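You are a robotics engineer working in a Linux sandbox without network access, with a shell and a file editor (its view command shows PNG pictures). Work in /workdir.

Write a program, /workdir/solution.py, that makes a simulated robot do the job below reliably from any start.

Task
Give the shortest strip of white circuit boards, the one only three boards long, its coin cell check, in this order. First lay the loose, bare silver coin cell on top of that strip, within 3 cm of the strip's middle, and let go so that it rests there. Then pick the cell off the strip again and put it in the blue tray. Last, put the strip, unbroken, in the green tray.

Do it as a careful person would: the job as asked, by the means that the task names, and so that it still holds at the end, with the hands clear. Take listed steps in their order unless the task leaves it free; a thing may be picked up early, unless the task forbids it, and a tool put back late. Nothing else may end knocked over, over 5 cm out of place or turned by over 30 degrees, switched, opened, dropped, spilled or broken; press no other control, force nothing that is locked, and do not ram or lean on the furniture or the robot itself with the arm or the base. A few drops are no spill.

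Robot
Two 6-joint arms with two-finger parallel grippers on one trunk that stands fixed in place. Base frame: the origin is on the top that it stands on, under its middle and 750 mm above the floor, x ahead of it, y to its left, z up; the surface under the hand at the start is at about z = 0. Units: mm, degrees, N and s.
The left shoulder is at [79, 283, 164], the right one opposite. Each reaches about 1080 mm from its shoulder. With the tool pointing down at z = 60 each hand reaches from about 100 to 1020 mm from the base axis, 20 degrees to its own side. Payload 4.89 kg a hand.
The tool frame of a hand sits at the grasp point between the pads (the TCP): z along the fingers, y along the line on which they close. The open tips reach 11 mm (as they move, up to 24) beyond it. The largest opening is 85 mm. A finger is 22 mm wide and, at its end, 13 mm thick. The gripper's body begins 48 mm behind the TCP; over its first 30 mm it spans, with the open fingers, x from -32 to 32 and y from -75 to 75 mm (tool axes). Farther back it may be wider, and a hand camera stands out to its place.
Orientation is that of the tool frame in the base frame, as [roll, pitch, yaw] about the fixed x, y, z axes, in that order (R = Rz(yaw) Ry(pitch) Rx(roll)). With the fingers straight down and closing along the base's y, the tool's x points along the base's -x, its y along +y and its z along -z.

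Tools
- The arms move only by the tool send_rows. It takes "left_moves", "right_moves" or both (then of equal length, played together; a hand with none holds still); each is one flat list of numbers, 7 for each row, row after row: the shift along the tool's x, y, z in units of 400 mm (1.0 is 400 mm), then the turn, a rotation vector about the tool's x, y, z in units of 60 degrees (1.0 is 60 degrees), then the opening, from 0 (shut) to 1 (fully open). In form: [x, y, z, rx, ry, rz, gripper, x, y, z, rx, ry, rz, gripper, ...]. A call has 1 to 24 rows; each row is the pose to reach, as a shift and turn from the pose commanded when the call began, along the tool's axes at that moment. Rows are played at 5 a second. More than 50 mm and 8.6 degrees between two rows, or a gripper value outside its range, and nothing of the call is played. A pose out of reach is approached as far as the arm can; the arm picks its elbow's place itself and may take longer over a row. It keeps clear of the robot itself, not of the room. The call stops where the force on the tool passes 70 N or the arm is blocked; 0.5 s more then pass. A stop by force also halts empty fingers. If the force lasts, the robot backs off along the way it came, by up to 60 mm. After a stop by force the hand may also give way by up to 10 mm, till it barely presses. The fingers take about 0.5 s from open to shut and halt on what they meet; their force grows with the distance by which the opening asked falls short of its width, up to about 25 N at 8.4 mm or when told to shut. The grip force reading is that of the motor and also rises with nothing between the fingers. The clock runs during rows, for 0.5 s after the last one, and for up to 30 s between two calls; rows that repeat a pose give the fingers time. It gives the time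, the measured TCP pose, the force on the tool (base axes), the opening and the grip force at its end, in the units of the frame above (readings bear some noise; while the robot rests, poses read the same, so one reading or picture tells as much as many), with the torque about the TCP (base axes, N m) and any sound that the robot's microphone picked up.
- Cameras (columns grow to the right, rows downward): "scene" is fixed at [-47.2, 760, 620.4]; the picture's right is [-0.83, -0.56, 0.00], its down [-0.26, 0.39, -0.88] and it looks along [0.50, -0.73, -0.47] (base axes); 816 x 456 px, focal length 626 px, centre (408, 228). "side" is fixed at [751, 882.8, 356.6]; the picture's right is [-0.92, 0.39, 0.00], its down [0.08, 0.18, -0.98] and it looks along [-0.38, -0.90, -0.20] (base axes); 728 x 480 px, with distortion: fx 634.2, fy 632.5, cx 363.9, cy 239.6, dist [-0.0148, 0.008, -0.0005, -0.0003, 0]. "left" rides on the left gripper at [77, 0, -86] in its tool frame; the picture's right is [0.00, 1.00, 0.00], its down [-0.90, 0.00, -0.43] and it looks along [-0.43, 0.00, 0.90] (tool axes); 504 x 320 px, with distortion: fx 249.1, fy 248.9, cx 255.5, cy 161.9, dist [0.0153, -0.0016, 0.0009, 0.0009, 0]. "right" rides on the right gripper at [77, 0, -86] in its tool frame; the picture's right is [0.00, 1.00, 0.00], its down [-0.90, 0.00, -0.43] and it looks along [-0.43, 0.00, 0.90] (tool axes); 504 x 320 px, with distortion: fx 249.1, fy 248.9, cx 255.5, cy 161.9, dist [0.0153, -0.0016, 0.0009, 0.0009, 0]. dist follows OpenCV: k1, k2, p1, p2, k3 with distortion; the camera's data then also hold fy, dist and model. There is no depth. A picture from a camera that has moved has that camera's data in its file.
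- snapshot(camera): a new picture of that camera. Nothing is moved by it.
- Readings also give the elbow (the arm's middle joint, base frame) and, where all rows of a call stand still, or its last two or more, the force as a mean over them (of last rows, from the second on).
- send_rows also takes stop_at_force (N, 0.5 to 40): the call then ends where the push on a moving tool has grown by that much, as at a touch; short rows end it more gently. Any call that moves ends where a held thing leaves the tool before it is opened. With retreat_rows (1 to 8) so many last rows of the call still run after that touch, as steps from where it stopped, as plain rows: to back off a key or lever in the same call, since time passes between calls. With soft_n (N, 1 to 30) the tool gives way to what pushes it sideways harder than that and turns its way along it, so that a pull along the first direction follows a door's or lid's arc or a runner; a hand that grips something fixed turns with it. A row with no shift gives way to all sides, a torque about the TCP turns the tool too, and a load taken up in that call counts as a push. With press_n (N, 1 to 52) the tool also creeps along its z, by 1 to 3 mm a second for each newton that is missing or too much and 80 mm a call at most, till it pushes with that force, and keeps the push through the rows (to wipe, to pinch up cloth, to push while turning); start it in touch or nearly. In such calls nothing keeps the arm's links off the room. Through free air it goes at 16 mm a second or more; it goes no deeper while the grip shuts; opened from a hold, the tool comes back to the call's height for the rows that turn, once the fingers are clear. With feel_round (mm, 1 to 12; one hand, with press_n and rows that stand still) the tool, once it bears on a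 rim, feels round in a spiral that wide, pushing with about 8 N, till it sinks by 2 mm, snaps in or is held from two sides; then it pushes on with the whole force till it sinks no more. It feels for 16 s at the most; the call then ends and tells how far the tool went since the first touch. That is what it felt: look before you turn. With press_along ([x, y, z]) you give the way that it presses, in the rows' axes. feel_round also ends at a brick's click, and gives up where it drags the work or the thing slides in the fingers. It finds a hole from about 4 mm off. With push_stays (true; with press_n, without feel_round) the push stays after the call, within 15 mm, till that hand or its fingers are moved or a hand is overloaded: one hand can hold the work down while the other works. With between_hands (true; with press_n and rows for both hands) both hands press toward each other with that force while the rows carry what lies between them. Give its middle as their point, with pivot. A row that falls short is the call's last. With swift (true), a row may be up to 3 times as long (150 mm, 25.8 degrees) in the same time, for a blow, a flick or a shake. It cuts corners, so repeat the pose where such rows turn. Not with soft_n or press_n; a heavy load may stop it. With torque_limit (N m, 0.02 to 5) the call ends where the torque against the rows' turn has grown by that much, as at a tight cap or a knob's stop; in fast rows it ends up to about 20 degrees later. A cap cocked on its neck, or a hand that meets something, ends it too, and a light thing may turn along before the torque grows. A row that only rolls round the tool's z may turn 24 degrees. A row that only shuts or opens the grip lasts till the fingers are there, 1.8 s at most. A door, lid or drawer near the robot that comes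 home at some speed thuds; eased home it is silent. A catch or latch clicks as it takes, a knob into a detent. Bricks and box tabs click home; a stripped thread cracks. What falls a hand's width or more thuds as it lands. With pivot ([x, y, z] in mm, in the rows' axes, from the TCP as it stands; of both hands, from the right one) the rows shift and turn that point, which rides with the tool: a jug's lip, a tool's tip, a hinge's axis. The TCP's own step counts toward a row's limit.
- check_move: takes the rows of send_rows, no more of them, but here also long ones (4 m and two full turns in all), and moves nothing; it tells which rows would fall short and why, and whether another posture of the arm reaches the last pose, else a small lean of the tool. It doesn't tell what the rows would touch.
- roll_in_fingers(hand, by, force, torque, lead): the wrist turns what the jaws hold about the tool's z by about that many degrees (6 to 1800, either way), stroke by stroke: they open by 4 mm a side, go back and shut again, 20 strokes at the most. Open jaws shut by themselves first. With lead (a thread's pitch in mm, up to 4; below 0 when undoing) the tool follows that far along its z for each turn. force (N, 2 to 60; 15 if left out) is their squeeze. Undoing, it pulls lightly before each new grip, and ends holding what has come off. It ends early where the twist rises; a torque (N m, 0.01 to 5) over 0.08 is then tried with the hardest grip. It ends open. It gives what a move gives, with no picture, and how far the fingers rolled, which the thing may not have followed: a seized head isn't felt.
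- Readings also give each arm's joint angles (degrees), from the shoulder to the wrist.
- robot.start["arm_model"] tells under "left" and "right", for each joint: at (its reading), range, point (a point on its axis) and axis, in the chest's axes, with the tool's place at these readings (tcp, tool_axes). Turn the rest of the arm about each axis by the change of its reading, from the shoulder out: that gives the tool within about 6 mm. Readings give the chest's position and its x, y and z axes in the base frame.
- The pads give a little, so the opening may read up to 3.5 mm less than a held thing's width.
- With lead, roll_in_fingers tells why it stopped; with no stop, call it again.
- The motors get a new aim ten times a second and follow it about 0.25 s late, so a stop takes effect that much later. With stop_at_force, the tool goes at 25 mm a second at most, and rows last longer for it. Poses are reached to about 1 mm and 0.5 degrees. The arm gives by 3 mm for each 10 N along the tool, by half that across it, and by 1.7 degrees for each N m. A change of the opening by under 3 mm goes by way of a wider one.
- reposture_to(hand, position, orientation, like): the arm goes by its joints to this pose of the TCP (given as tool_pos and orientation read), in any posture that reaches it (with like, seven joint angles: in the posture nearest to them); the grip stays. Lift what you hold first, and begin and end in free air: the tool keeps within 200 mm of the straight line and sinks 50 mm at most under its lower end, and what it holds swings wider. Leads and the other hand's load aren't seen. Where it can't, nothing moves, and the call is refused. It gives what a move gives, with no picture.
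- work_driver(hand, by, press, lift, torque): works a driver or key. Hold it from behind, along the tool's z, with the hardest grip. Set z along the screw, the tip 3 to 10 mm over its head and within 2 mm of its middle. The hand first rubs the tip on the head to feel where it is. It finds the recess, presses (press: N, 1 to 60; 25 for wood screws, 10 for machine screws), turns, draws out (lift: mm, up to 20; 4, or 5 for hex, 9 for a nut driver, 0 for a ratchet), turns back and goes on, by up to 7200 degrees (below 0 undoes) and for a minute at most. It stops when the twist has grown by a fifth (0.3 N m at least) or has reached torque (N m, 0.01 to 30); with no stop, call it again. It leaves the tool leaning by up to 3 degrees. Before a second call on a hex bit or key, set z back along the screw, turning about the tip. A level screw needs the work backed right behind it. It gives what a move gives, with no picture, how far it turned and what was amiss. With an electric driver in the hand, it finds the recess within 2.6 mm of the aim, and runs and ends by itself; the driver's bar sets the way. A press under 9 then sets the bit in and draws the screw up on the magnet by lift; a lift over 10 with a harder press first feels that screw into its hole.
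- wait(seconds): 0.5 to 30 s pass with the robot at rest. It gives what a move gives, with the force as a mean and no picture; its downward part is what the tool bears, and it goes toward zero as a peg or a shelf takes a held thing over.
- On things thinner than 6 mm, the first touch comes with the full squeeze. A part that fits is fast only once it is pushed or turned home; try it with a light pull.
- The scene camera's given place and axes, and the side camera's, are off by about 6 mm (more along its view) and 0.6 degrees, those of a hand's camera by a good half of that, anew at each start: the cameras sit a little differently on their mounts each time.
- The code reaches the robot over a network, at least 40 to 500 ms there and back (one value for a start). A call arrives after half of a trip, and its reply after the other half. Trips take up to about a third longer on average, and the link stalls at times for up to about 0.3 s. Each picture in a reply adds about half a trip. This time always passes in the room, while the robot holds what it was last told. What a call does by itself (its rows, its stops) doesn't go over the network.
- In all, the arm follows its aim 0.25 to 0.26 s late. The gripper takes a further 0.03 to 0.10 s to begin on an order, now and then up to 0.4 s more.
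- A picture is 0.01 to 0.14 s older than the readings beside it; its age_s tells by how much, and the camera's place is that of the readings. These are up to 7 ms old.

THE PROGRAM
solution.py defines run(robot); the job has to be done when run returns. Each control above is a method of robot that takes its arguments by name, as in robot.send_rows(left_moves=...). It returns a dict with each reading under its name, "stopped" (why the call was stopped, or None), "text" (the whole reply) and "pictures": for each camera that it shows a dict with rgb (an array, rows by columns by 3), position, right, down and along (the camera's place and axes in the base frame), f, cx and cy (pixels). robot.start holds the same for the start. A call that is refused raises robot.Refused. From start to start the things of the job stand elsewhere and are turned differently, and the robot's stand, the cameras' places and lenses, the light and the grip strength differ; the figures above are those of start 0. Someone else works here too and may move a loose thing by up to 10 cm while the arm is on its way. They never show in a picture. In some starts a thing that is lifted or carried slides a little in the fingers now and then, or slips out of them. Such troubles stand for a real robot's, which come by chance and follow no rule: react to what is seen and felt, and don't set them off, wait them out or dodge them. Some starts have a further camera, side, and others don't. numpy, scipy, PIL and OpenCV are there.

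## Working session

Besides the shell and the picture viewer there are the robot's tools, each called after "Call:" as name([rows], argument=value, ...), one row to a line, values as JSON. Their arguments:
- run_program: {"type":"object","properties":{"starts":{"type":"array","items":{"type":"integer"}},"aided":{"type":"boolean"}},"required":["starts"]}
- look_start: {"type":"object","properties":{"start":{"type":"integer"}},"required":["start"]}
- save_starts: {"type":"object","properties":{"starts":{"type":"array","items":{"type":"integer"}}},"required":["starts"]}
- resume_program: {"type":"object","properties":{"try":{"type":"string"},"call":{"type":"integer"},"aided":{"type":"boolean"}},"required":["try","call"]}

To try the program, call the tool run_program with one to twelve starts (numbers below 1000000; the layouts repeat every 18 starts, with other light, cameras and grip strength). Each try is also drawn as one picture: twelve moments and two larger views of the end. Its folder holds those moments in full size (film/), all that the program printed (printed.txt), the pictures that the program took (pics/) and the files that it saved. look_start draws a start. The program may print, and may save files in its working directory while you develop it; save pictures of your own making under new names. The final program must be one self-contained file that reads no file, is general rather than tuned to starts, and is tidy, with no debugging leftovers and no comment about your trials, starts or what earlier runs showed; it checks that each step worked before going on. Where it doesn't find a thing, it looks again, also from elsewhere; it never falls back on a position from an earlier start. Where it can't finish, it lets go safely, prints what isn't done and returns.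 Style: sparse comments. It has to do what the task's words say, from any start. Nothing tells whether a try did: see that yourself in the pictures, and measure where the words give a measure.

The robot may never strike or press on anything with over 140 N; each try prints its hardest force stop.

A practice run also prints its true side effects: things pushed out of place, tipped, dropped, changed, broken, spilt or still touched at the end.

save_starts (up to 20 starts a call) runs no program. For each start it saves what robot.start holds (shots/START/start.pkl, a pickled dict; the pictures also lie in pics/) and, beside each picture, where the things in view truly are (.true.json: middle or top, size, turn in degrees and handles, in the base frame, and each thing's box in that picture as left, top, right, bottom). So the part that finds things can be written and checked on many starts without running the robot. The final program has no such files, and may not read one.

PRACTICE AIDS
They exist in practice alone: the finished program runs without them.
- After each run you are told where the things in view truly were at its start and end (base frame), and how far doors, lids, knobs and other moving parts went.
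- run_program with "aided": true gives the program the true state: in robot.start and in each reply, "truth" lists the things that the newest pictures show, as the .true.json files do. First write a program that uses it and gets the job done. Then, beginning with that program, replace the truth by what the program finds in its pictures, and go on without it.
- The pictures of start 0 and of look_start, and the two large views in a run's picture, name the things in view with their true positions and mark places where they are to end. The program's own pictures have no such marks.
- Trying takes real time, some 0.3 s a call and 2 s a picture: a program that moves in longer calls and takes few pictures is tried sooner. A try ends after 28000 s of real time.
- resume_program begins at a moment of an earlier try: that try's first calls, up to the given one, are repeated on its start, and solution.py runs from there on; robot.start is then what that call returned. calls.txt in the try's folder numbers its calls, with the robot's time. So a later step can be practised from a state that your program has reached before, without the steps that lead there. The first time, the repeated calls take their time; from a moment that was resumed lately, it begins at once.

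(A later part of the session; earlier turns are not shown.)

View /workdir/v/laid.png

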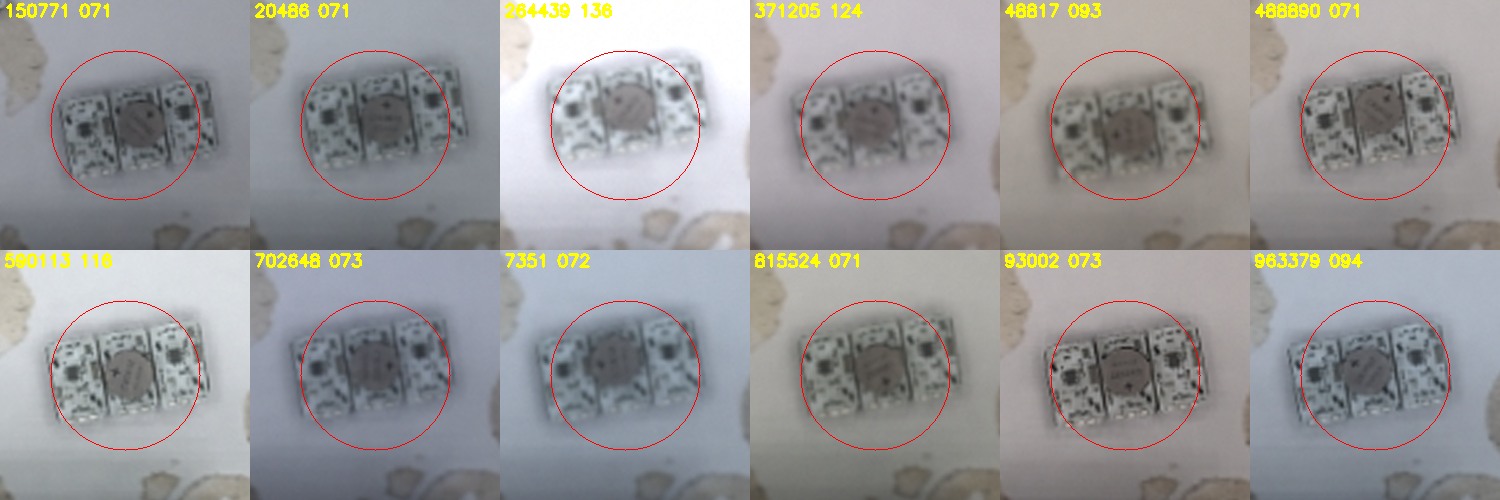

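View /workdir/v/a.png

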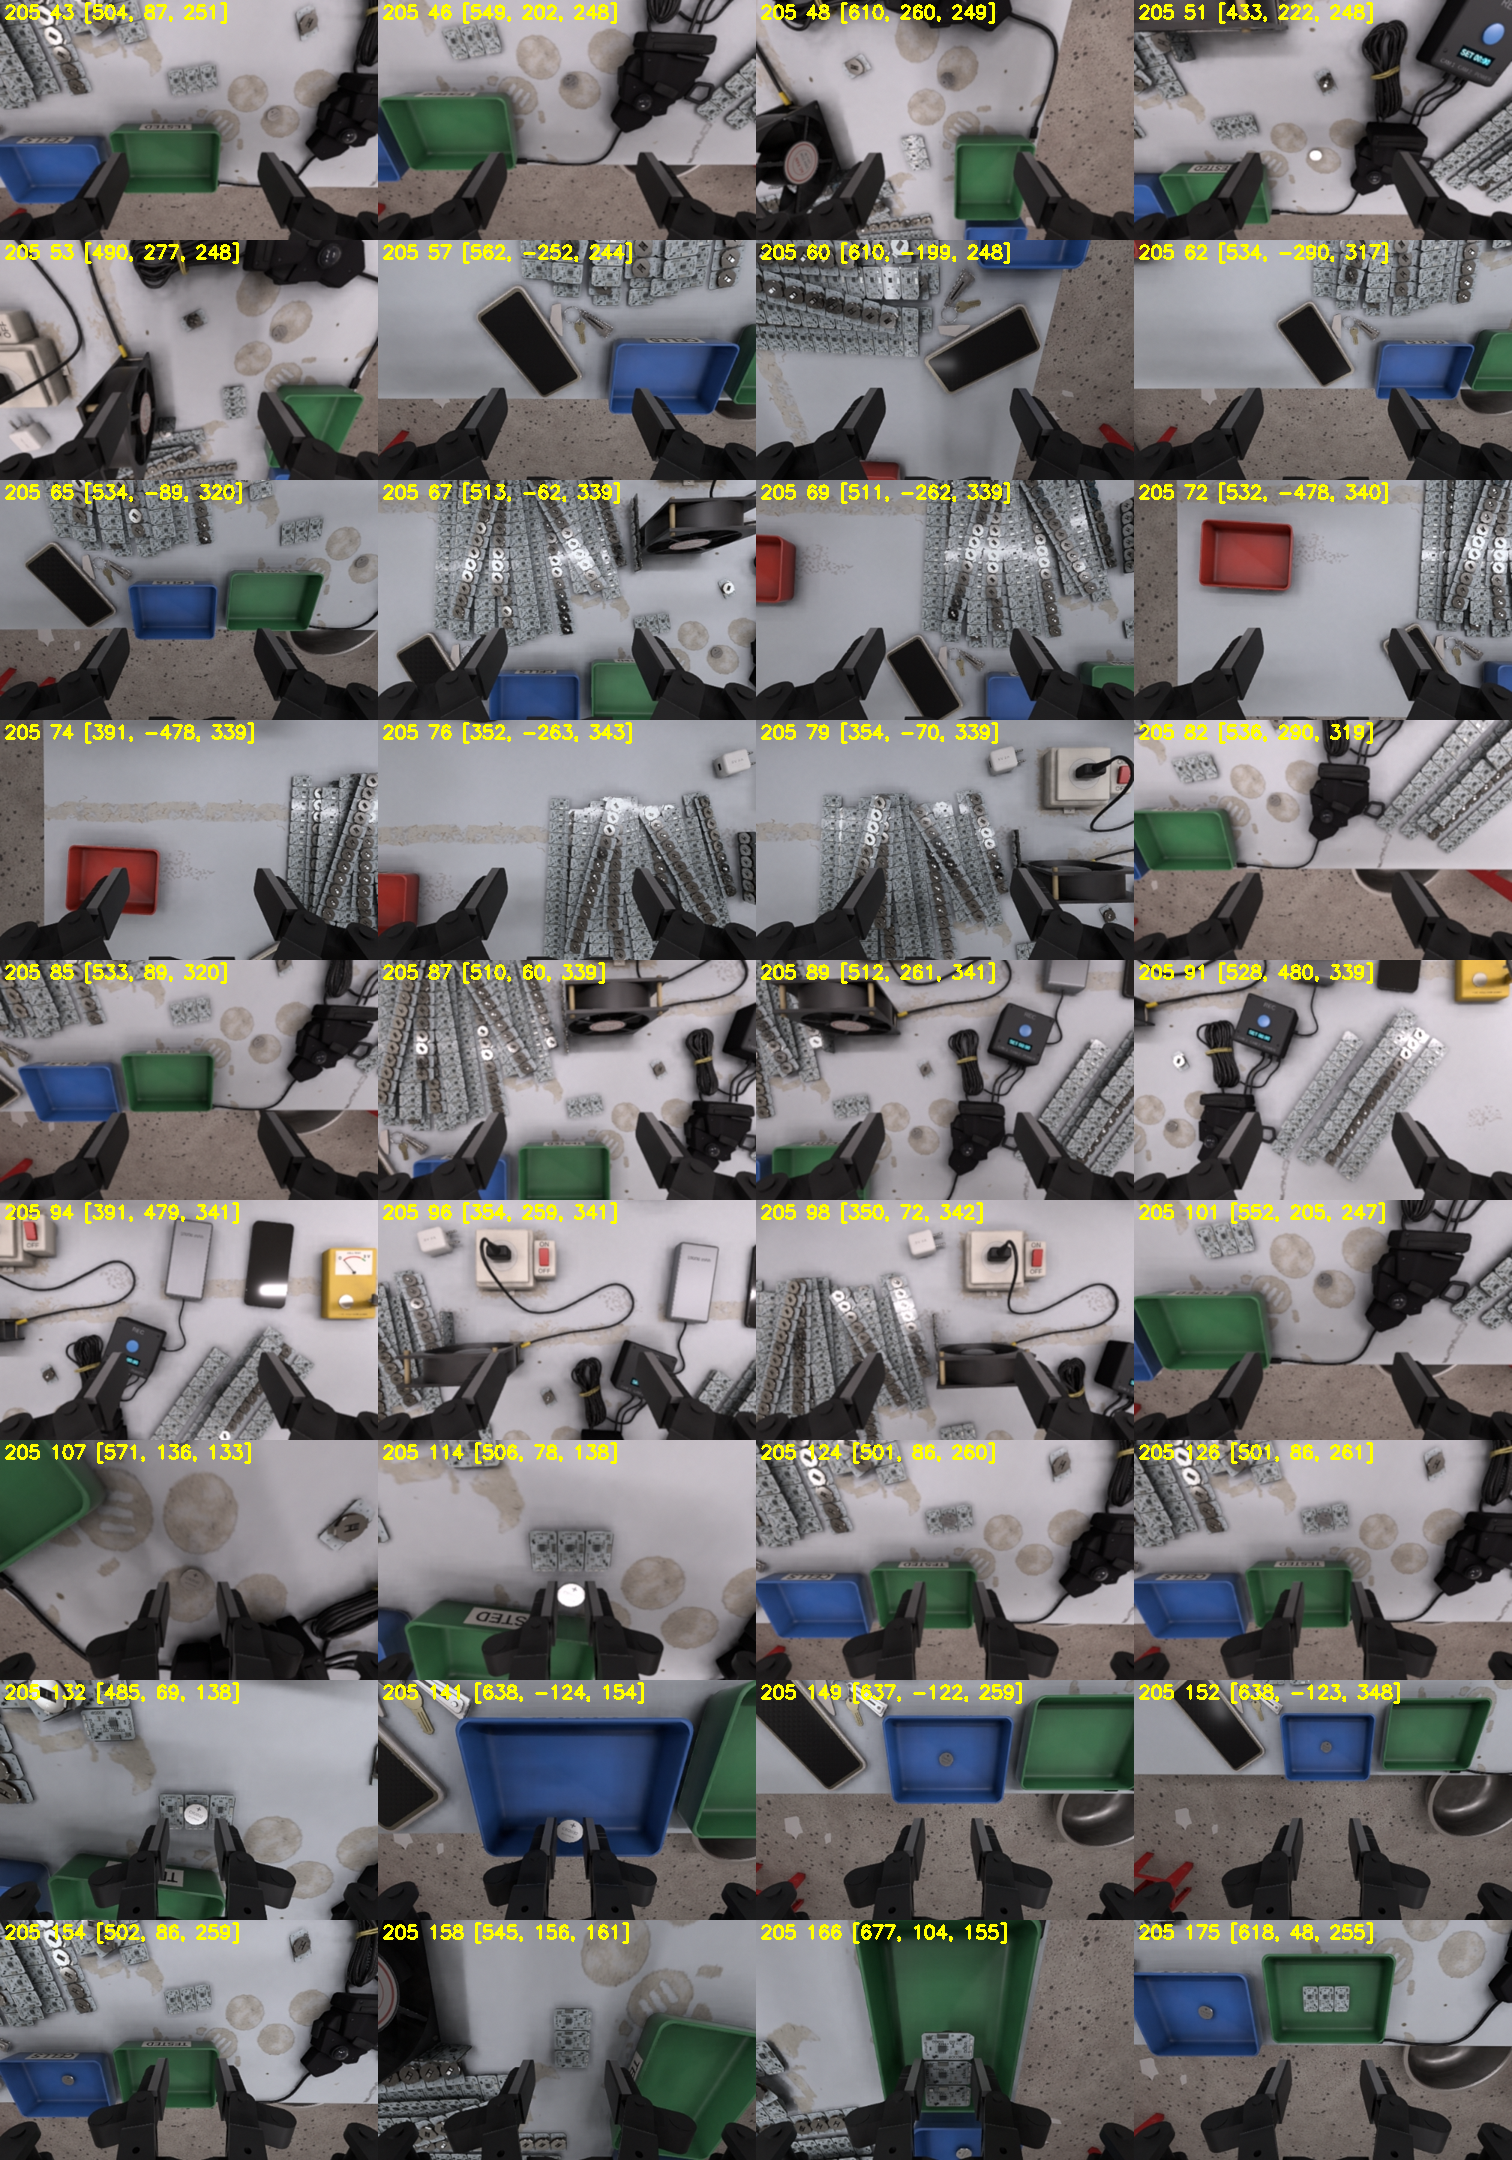

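View /workdir/v/b.png

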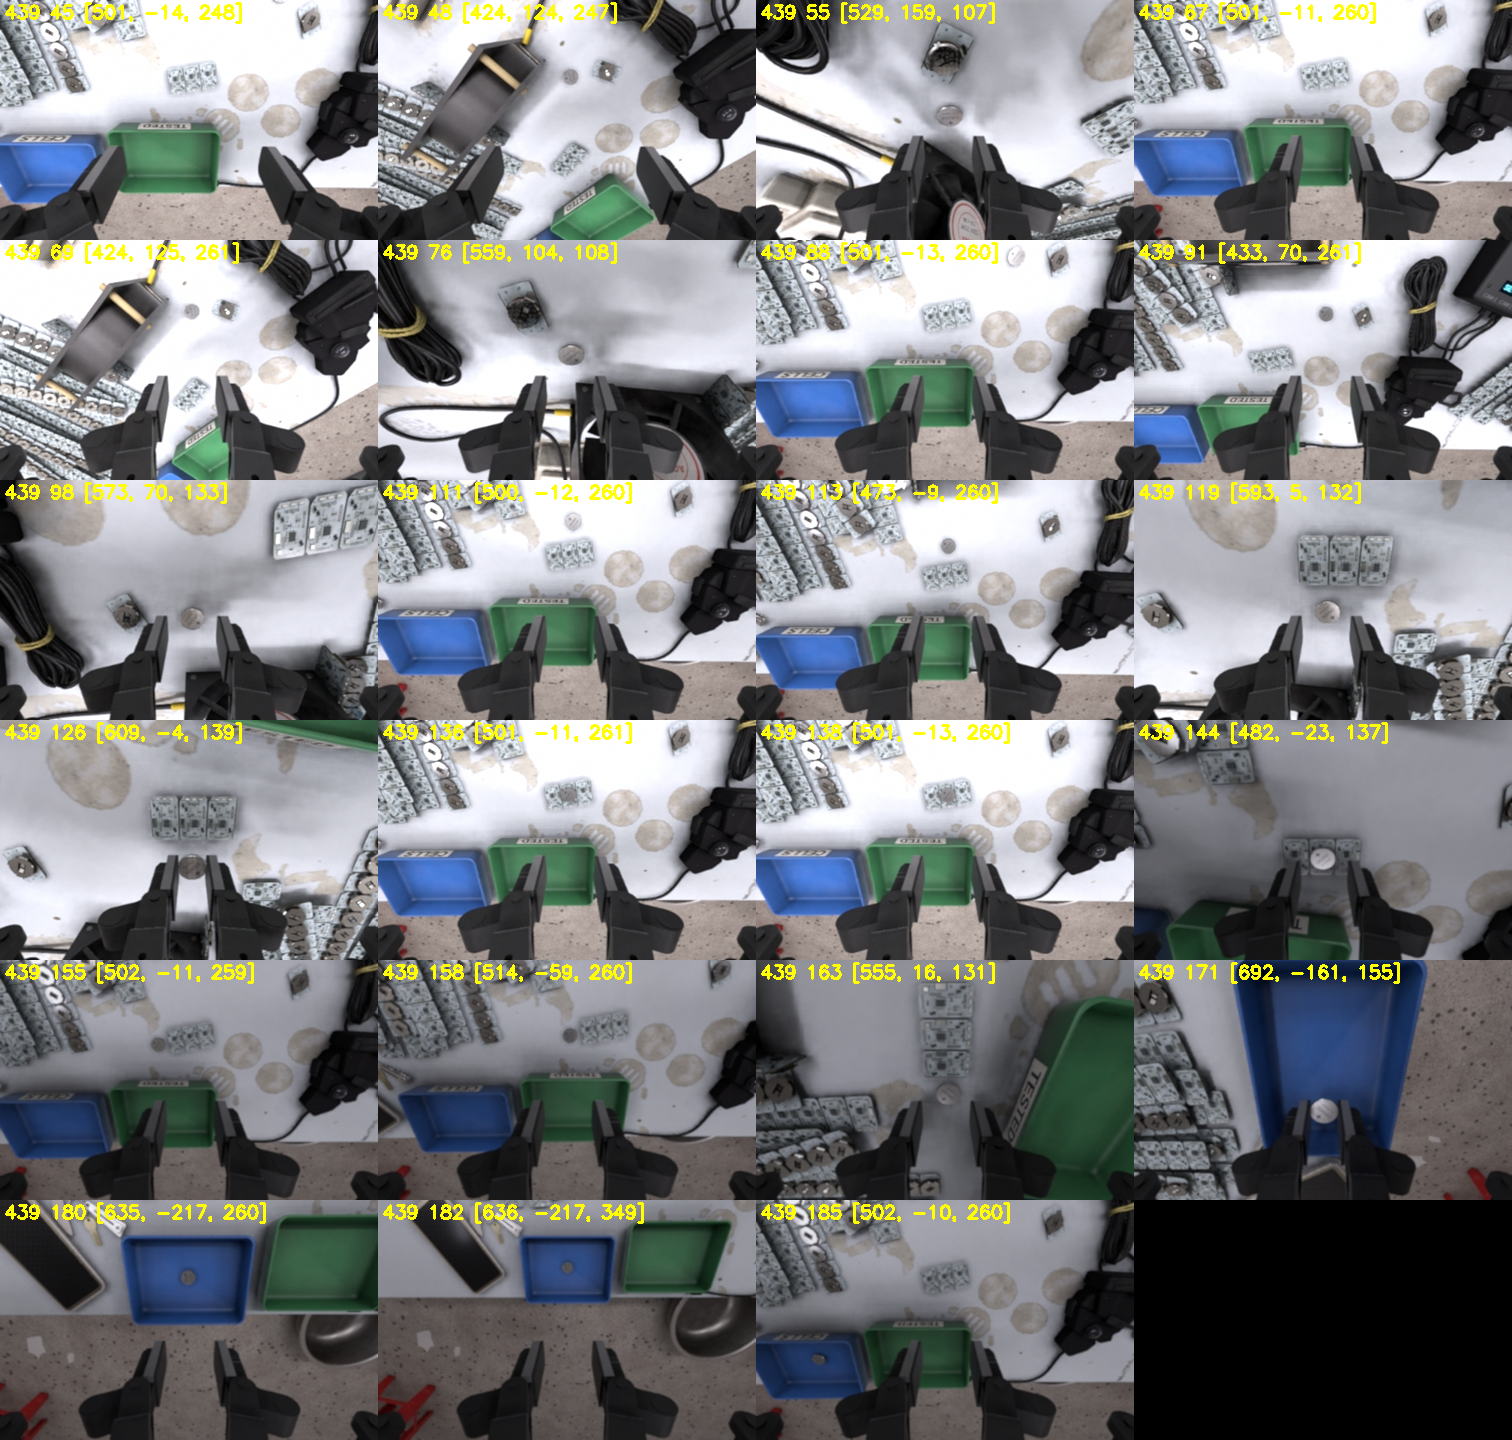

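View /workdir/v/c.png

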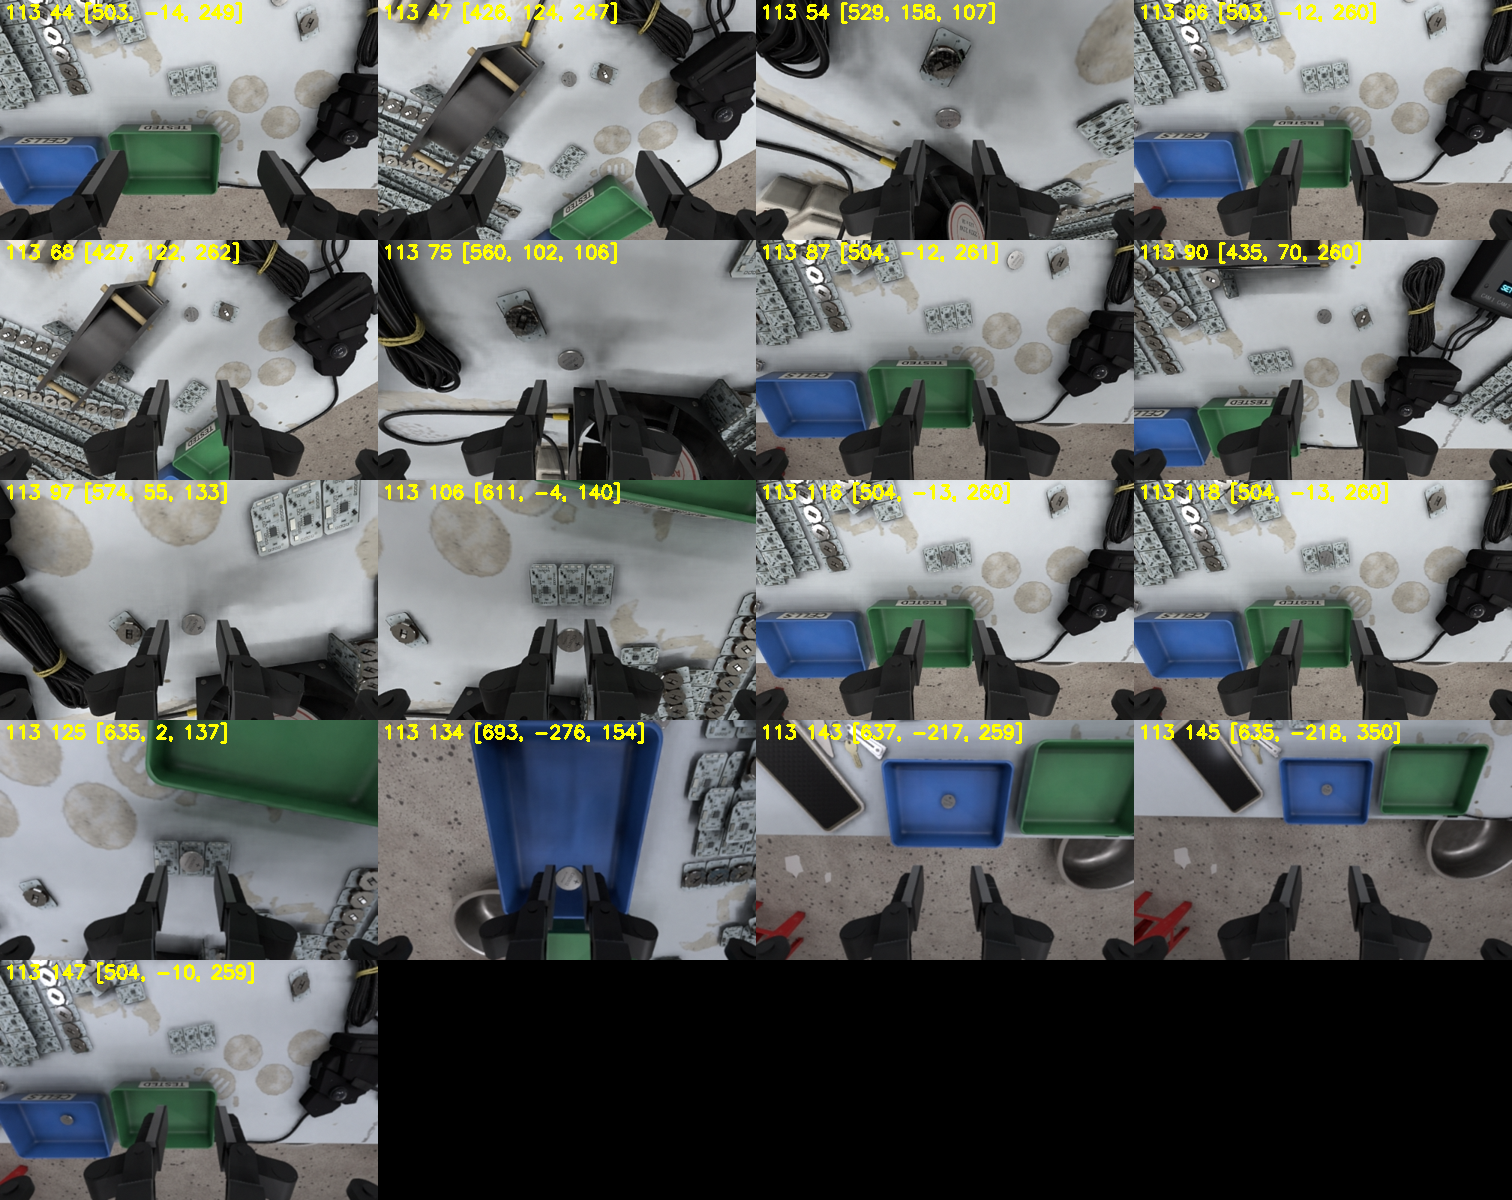

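```bash
cd /workdir; cmp solution.py runs/024_start963379/solution.py && cmp solution.py runs/022_start108/solution.py && echo "same file as tried"; grep -nE "open\(|pickle|truth|import os|np\.load|imwrite" solution.py; grep -c slipped runs/02[234]_*/printed.txt | grep -v ':0'
```

```text
same file as tried
runs/023_start121/printed.txt:1
runs/024_start264439/printed.txt:2
```

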